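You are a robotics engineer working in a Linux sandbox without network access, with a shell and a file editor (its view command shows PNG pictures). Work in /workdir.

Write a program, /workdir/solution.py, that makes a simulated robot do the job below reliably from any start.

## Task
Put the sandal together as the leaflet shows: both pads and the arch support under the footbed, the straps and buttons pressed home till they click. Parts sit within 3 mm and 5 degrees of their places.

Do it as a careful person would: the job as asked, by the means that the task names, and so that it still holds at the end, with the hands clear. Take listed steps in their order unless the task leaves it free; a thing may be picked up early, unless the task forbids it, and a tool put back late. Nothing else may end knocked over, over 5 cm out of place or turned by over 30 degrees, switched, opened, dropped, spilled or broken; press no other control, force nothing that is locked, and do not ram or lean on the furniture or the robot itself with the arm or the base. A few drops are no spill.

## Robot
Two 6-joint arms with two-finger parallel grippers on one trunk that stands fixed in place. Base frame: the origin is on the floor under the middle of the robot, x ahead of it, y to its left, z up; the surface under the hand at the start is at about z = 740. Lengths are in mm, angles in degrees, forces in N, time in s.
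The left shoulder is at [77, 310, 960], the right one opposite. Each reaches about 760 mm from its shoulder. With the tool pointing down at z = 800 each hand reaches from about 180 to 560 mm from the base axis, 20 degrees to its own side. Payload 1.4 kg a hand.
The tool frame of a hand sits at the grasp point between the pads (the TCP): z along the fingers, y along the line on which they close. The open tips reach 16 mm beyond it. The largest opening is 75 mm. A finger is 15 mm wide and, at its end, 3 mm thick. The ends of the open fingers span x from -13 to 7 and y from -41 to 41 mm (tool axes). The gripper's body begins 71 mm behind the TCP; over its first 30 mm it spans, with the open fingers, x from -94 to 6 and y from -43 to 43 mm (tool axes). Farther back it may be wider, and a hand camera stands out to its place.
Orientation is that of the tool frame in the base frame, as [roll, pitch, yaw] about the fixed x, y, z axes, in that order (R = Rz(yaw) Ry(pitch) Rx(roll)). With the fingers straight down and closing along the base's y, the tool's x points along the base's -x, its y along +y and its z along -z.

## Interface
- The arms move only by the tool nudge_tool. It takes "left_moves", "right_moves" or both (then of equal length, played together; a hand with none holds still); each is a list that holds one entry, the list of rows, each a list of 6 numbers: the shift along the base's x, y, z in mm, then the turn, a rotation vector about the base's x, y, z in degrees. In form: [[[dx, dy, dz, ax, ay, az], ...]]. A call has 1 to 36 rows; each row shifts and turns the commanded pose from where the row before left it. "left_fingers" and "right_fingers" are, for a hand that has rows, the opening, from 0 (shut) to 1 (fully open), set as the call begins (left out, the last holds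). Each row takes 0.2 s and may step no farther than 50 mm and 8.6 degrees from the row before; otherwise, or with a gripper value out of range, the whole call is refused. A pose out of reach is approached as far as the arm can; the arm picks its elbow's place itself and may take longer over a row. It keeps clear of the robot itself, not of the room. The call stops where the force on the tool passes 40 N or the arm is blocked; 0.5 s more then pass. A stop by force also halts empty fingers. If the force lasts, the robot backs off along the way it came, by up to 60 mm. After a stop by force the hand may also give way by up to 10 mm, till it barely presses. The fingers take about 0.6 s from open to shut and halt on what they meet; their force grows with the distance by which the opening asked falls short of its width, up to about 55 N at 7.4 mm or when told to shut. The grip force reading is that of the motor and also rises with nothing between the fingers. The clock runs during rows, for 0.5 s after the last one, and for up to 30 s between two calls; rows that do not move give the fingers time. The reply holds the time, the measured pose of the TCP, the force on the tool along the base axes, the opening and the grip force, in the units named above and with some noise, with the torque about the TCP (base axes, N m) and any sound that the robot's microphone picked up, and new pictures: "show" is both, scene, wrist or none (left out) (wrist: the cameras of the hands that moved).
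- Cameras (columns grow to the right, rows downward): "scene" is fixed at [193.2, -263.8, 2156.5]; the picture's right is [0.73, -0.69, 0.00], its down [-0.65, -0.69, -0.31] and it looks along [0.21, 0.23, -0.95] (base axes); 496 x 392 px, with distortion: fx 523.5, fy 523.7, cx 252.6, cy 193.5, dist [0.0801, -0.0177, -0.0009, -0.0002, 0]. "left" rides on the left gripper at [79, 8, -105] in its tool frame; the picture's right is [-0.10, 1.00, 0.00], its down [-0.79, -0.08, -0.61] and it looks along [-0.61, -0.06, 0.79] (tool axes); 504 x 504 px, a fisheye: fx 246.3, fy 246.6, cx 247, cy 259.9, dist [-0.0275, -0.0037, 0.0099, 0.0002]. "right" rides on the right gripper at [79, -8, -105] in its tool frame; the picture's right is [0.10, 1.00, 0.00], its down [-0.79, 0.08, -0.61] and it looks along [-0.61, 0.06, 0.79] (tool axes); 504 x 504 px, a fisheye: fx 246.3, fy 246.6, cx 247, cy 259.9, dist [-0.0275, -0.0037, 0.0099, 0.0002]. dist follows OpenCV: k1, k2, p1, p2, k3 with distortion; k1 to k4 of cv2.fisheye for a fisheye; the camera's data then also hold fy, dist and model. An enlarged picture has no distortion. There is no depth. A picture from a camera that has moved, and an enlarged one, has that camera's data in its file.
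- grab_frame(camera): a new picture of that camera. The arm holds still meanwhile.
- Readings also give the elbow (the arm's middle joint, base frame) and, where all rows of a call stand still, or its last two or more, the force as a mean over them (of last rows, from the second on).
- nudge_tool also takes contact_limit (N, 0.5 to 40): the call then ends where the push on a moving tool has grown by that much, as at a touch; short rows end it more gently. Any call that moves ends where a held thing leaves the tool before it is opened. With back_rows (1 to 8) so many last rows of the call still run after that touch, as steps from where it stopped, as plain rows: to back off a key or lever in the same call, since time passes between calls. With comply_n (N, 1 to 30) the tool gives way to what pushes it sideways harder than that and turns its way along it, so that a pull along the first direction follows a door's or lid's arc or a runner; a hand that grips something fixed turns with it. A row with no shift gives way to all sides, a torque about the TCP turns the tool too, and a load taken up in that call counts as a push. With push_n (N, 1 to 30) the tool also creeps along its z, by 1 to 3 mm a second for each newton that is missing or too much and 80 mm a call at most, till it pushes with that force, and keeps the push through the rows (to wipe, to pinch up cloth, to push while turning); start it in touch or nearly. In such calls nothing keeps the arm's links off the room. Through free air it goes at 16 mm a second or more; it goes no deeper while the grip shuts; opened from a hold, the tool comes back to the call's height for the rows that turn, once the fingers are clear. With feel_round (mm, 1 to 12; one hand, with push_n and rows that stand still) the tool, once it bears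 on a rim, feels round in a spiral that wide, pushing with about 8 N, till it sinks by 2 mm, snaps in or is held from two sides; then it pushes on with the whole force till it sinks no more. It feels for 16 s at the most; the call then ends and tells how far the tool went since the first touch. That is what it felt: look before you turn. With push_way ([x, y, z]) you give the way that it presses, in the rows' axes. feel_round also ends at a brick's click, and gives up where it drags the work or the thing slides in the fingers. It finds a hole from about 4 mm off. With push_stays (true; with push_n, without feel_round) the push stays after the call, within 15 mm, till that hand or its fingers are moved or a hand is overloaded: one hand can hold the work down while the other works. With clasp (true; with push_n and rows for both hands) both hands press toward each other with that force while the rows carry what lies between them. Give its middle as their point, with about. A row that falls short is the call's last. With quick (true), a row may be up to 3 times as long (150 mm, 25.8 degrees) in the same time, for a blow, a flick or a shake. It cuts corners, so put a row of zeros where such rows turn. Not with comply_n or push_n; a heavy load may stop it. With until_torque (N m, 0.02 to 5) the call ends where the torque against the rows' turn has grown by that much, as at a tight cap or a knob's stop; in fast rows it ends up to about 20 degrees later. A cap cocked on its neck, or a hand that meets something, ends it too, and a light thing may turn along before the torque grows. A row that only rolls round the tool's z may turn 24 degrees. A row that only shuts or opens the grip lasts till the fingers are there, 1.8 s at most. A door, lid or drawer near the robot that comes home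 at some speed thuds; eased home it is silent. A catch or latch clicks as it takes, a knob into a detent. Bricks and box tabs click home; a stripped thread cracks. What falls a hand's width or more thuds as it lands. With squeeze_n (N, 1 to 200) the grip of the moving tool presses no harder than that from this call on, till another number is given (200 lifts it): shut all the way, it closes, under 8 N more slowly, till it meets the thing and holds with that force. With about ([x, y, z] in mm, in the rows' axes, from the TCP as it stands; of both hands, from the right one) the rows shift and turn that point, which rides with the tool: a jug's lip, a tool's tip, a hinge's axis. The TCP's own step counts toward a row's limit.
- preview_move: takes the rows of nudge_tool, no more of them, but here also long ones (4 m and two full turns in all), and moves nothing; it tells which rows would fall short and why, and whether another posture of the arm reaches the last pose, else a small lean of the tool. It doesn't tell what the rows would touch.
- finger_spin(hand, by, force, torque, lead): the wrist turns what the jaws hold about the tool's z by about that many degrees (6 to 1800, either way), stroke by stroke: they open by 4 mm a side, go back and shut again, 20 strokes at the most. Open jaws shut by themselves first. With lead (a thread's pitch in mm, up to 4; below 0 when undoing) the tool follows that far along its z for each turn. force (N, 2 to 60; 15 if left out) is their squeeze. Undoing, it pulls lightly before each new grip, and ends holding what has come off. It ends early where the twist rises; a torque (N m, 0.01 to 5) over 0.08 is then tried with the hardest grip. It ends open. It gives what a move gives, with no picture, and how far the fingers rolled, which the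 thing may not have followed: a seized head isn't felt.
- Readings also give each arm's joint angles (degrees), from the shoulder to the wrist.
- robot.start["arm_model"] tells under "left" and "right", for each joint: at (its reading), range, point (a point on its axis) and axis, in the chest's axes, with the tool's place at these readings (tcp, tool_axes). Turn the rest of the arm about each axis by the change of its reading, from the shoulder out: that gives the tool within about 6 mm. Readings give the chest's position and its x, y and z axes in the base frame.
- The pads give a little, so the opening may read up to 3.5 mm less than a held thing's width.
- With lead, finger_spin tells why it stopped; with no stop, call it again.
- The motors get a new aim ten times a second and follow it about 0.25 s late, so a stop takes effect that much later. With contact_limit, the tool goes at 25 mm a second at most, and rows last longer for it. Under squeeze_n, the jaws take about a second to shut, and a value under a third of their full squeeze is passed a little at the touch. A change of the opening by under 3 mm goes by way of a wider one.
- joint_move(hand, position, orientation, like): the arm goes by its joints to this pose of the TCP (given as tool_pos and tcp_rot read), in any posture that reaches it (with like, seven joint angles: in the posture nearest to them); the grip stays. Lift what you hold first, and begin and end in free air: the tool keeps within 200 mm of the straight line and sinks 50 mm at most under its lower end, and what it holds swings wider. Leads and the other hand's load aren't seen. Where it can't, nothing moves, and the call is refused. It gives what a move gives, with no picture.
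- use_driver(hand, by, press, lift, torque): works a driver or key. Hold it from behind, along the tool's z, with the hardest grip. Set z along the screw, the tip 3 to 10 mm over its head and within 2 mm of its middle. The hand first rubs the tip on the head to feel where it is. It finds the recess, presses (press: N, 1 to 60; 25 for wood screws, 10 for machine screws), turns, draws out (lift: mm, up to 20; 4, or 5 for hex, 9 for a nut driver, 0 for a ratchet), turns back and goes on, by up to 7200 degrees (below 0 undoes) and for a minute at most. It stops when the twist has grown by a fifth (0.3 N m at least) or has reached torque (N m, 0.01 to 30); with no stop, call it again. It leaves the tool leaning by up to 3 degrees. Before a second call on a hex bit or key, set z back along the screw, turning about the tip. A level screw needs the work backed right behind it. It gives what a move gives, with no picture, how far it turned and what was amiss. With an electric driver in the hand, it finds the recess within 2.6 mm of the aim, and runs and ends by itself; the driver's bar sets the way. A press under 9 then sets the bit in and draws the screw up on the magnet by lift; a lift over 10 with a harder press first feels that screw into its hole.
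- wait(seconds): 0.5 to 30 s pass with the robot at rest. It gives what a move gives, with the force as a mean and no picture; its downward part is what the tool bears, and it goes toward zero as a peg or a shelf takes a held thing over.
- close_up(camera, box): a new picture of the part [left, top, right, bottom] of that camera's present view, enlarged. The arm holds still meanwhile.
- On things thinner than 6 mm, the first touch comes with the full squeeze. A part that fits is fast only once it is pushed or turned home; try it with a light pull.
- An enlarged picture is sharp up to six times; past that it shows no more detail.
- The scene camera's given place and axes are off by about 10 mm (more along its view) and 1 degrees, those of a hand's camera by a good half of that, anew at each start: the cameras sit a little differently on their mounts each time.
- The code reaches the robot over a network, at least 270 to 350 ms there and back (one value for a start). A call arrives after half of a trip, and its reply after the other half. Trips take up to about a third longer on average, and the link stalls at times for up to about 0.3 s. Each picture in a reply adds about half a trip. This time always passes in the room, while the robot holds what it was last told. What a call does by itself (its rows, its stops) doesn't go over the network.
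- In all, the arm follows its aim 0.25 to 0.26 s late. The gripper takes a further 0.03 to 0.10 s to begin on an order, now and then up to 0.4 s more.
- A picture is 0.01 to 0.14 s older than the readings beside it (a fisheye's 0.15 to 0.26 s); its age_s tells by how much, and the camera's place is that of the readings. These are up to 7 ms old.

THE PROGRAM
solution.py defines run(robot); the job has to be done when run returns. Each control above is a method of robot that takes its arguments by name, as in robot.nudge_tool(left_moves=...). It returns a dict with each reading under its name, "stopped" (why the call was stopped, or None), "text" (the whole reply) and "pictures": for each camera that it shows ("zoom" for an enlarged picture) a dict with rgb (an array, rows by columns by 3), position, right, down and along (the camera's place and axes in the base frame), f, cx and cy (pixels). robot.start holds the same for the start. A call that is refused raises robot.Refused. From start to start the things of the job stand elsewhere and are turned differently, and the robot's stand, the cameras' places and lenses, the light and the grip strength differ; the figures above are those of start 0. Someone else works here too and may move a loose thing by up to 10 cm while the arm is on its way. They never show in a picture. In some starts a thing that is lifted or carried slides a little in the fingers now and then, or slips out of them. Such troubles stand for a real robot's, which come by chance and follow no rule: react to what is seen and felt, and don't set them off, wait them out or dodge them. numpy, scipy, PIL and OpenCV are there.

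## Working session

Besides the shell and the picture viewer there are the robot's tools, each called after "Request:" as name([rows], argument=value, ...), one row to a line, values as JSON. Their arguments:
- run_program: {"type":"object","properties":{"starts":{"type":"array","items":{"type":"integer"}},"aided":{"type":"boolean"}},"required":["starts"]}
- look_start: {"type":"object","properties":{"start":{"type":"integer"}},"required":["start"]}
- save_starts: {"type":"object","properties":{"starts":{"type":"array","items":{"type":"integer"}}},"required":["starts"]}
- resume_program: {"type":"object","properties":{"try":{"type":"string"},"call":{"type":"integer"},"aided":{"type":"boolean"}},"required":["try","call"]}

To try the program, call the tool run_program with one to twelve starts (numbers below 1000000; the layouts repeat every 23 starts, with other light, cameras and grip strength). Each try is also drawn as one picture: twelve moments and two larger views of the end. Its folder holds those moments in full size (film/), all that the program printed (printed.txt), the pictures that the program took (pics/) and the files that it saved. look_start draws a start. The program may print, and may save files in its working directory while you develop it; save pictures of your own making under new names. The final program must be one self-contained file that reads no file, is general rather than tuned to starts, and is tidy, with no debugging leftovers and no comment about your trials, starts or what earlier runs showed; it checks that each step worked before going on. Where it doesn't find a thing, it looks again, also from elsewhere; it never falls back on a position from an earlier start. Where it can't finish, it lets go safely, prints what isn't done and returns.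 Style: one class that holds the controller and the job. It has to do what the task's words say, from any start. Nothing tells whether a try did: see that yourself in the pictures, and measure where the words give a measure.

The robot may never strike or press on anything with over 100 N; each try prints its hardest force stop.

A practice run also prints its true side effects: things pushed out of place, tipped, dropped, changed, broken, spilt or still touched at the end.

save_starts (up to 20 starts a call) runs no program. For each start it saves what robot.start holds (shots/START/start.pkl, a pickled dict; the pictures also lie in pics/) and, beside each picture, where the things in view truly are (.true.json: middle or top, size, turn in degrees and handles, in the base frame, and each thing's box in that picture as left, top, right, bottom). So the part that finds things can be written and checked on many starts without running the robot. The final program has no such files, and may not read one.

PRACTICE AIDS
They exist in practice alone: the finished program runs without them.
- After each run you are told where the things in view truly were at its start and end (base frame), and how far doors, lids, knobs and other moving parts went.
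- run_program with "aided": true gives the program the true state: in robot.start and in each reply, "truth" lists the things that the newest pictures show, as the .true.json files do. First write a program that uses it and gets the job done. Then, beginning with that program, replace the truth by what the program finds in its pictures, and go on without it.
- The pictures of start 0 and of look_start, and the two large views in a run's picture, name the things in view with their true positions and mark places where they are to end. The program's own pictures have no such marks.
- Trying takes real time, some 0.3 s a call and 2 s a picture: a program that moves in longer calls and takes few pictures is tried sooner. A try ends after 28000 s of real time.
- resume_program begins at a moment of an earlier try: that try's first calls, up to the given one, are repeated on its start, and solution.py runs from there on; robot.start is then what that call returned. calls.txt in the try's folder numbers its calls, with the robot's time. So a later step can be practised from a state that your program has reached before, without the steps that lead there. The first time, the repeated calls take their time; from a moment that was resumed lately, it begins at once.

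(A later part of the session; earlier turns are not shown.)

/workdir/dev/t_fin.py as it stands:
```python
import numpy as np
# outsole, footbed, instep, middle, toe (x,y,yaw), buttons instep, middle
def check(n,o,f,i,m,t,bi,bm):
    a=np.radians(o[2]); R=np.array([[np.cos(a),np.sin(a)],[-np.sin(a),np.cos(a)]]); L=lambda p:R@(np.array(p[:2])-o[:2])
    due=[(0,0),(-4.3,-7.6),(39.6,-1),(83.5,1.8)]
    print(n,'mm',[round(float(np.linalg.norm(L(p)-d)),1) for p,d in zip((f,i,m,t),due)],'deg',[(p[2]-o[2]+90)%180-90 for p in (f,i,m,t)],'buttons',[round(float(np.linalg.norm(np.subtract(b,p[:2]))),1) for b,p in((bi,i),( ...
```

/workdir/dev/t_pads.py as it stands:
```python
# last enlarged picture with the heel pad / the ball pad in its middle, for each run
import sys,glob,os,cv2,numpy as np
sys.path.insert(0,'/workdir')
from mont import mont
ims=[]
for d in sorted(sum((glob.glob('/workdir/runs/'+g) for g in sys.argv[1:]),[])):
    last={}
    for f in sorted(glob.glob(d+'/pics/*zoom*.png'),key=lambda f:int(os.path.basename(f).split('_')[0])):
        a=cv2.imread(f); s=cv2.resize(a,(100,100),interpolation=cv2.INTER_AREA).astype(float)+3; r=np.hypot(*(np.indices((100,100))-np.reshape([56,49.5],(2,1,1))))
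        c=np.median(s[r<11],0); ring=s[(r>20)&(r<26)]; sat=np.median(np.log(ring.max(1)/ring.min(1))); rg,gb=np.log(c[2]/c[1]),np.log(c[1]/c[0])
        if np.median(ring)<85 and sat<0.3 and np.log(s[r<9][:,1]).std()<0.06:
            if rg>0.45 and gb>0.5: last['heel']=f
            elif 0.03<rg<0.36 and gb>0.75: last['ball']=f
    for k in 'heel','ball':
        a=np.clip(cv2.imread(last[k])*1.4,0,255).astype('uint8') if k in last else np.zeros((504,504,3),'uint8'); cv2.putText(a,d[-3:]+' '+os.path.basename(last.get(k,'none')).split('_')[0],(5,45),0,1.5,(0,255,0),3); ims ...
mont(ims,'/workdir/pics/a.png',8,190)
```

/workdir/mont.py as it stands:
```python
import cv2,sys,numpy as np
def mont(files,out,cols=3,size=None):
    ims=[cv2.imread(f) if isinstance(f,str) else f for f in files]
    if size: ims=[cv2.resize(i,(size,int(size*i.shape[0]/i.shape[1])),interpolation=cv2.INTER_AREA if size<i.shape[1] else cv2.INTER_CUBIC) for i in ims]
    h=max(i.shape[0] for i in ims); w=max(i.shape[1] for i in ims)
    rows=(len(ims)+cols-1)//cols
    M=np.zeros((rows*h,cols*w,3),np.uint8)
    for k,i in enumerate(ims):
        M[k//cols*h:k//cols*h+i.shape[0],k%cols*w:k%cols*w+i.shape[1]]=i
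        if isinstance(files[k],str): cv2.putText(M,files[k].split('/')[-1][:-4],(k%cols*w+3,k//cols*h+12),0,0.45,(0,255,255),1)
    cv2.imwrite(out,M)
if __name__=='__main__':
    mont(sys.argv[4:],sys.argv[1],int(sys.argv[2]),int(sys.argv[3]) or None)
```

```bash
cd /workdir && cat > dev/t_fin39.py <<'E'
import sys; sys.path.insert(0,'dev')
from t_fin import *
check(355,(386,-260,-42),(385,-260,-42),(378,-263,-42),(415,-287,139),(450,-314,-41),(378,-263),(415,-287))
check(356,(450,-134,-30),(451,-134,-30),(442,-139,-30),(484,-155,150),(523,-175,-30),(442,-139),(484,-155))
check(357,(429,-10,-59),(429,-9,-59),(421,-10,-59),(449,-44,121),(474,-80,121),(421,-10),(449,-44))
check(358,(345,-64,-136),(344,-64,-136),(342,-56,-136),(315,-91,44),(285,-123,44),(342,-56),(315,-91))
check(359,(417,-66,-61),(417,-66,-61),(408,-66,-61),(435,-101,-61),(459,-138,-61),(408,-66),(435,-101))
check(360,(496,-60,-90),(495,-60,-90),(489,-55,-90),(495,-99,90),(498,-143,90),(489,-55),(495,-99))
check(361,(454,-111,-60),(454,-110,-61),(446,-111,119),(473,-146,120),(497,-183,119),(446,-111),(473,-146))
check(362,(436,-36,-45),(437,-36,-45),(428,-38,135),(464,-64,-45),(497,-93,-45),(428,-38),(464,-64))
check(363,(451,31,-166),(450,30,-166),(453,39,14),(412,22,-166),(370,8,15),(453,39),(412,22))
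check(364,(502,-207,106),(502,-207,105),(510,-209,-74),(492,-168,-74),(477,-127,-74),(510,-209),(492,-168))
for n,o,ps in ((355,(386,-260,-42),[(319,-201),(429,-299),(368,-255)]),(360,(496,-60,-90),[(497,29),(496,-117),(488,-43)]),(364,(502,-207,106),[(525,-292),(486,-151),(514,-220)])):
    a=np.radians(o[2]); R=np.array([[np.cos(a),np.sin(a)],[-np.sin(a),np.cos(a)]])
    print(n,[np.round(R@(np.array(p)-o[:2]),1).tolist() for p in ps])
E
python dev/t_fin39.py; grep -n -A16 "^def make_steps" solution.py; python dev/t_pads.py '039_*'
```

```text
355 mm [1.0, 0.4, 0.3, 0.9] deg [0, 0, 1, 1] buttons [0.0, 0.0]
356 mm [1.0, 0.7, 0.4, 0.8] deg [0, 0, 0, 0] buttons [0.0, 0.0]
357 mm [1.0, 0.8, 0.7, 0.8] deg [0, 0, 0, 0] buttons [0.0, 0.0]
358 mm [1.0, 0.9, 0.8, 1.2] deg [0, 0, 0, 0] buttons [0.0, 0.0]
359 mm [0.0, 0.3, 0.3, 0.2] deg [0, 0, 0, 0] buttons [0.0, 0.0]
360 mm [1.0, 0.9, 0.6, 0.5] deg [0, 0, 0, 0] buttons [0.0, 0.0]
361 mm [1.0, 0.7, 0.2, 0.7] deg [-1, -1, 0, -1] buttons [0.0, 0.0]
362 mm [1.0, 0.5, 1.0, 1.0] deg [0, 0, 0, 0] buttons [0.0, 0.0]
363 mm [1.4, 0.5, 0.5, 1.1] deg [0, 0, 0, 1] buttons [0.0, 0.0]
364 mm [0.0, 0.5, 0.7, 0.3] deg [-1, 0, 0, 0] buttons [0.0, 0.0]
355 [[-89.3, -1.0], [58.1, -0.2], [-16.7, -8.3]]
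360 [[-89.0, 1.0], [57.0, -0.0], [-17.0, -8.0]]
364 [[-88.0, 1.3], [58.2, -0.1], [-15.8, -8.0]]
529:def make_steps():
530-    """The parts that go into the outsole, in the order of the leaflet."""
531-    middle = make_strap("middle strap", "white", WHITISH, MIDDLE_SLOTS, 63.2, True)
532-    instep = make_strap("instep strap", "blue", BLUISH, INSTEP_SLOTS, 77.5, True)
533-    return [make_pad("heel pad", "orange", WARM, 17, HEEL_POCKET), make_arch(),
534-            make_pad("ball pad", "yellow", YELLOWISH, 21, BALL_POCKET), make_footbed(),
535-            make_strap("toe strap", "red", REDDISH, TOE_SLOTS, 50.1, False), middle, instep,
536-            make_button(middle), make_button(instep)]
537-
538-
539-def make_board():
540-    """The green top of a board."""
541-    return make_part("board", "green", solid(GREENISH, prism(oblong(277.6, 277.6), [(0, 0), (0.05, 0)])), 4)
542-
543-
544-def make_leaflet():
545-    """An A3 sheet that leans back from its lower edge, along x."""
```

View /workdir/runs/039_start363/film.png

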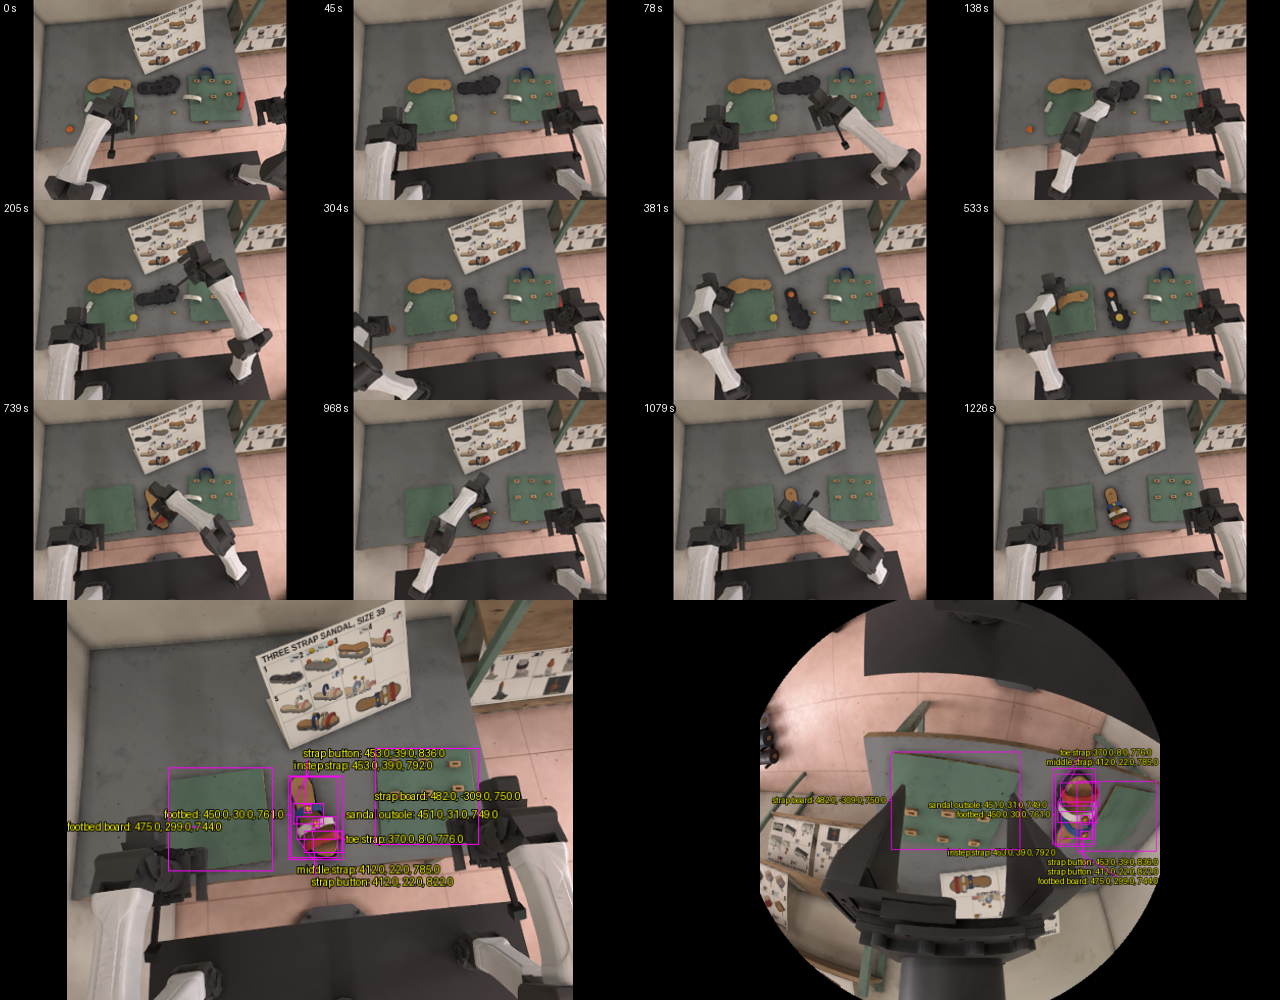

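View /workdir/pics/a.png

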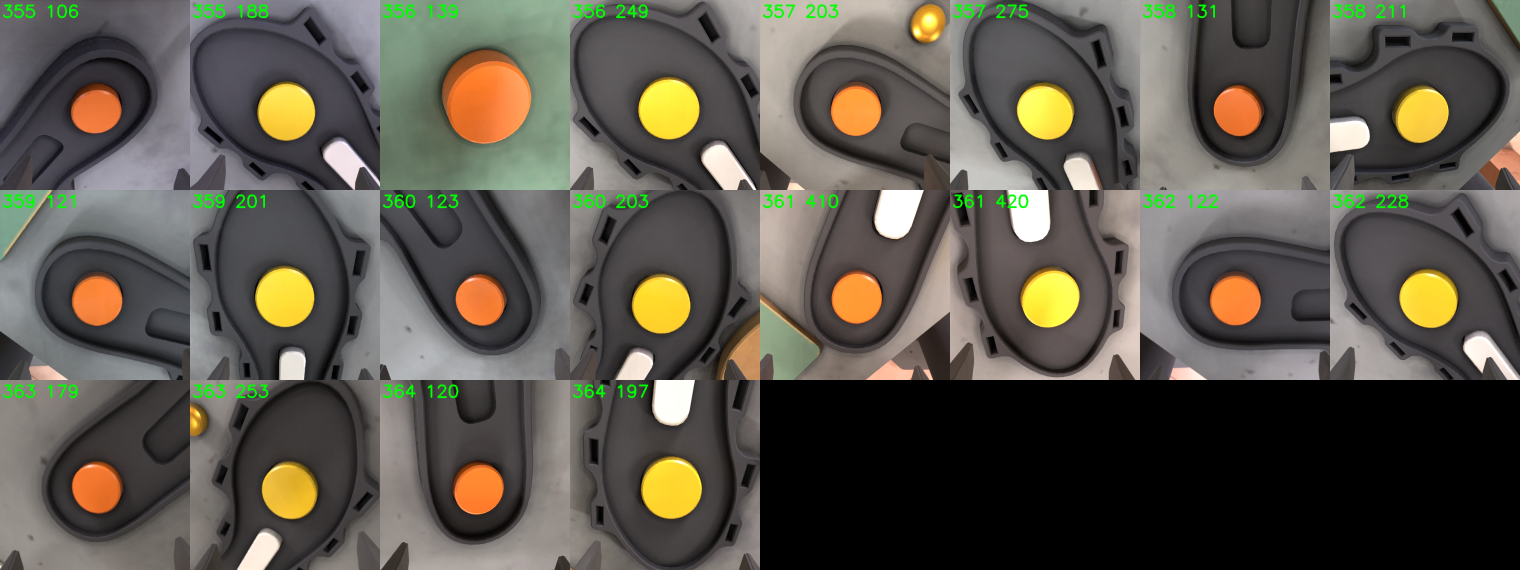

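View /workdir/runs/039_start361/film.png

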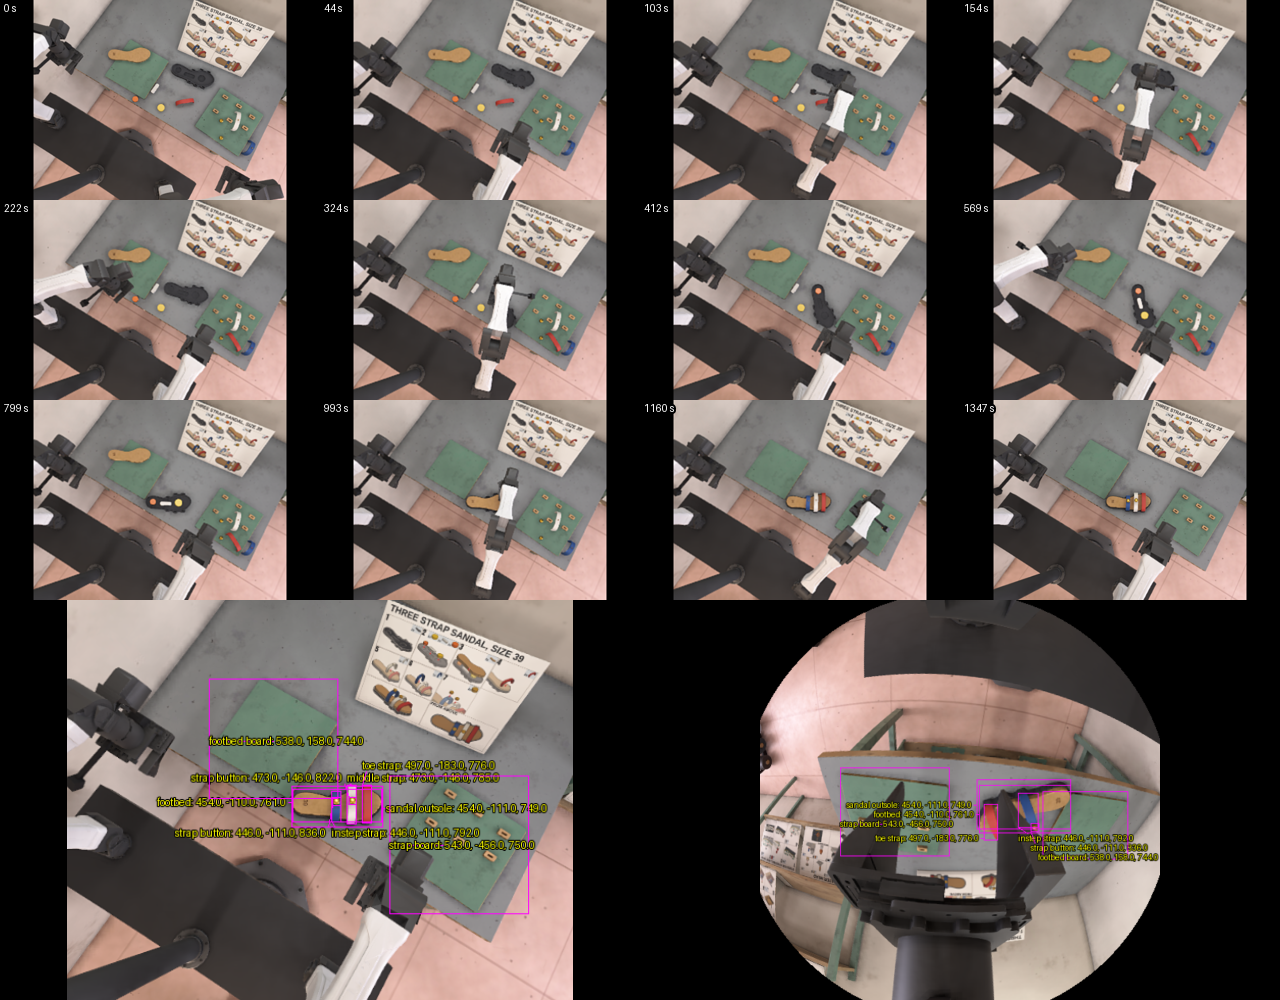

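```bash
cd /workdir && grep -n -E "^(HEEL|BALL|ARCH)_?[A-Z_]* *=|^HEEL_POCKET" solution.py; grep -n -i "click" solution.py; cmp solution.py dev/built_036.py && echo unchanged
```

```text
355:HEEL_POCKET, BALL_POCKET, ARCH_POCKET = (-89.4, 0.1), (57.2, 0.1), (-16.6, -7.9)
6:in the same picture before it is pressed in; clicks are listened for, and every step is looked at
438:                  clicks="forces" in more,
1070:        """A snap tells that the held part has clicked home; after a pop, any fastened part may be loose."""
1072:        if "snap" in heard and arm.held and arm.held.clicks:
1076:                part.doubted = part.seated and part.clicks
1632:            costs += np.where(distance < 12, 2 * REGRIP, 0.6 * REGRIP * np.clip(1 - distance / (40 + 40 * part.clicks), 0, 1))
1802:        """Presses the held part, which has entered its place, harder and harder till it clicks."""
1818:        Where no click is heard, the part is lifted for another try; if the outsole comes up with it, it is fast all the same.
1840:            if entered and part.clicks:
1842:            if part.seated or (entered and not part.clicks):
1856:            aligned.append(make_view(view.cam, pose, [triangles(rest, inv(pose) @ work)] * part.clicks, view.mask))
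1863:        limit, views = 6 if part.clicks else 3, self.inspect(part, 35)
1897:            if near and not part.clicks and self.in_place(part):
1914:            if near and part.clicks and self.has_entered(arm, self.aim(arm, self.outsole.pose)):
unchanged
```

```bash
cd /workdir && python - <<'E'
import glob,os,cv2,numpy as np
from mont import mont
fs=sorted(glob.glob('runs/039_start356/pics/*zoom*.png'),key=lambda f:int(os.path.basename(f).split('_')[0]))
n=lambda f:int(os.path.basename(f).split('_')[0])
sel=[f for f in fs if 150<=n(f)<=185 or 245<=n(f)<=280]
ims=[]
for f in sel[:40]:
    a=np.clip(cv2.imread(f)*1.3,0,255).astype('uint8'); cv2.putText(a,str(n(f)),(5,45),0,1.5,(0,255,0),3); ims.append(a)
mont(ims,'pics/b356.png',8,190); print(len(sel))
E
```

```text
16
```

View /workdir/pics/b356.png

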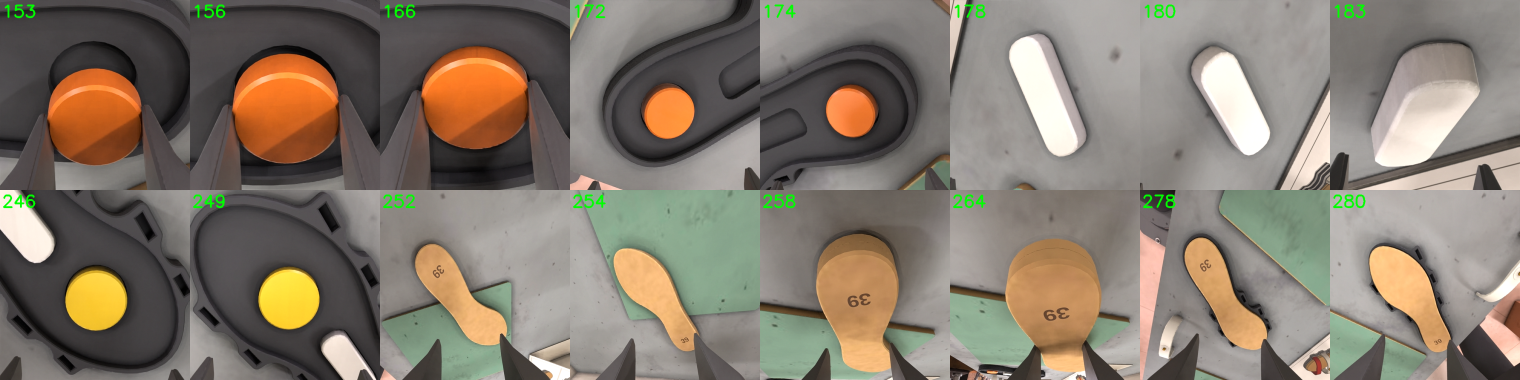

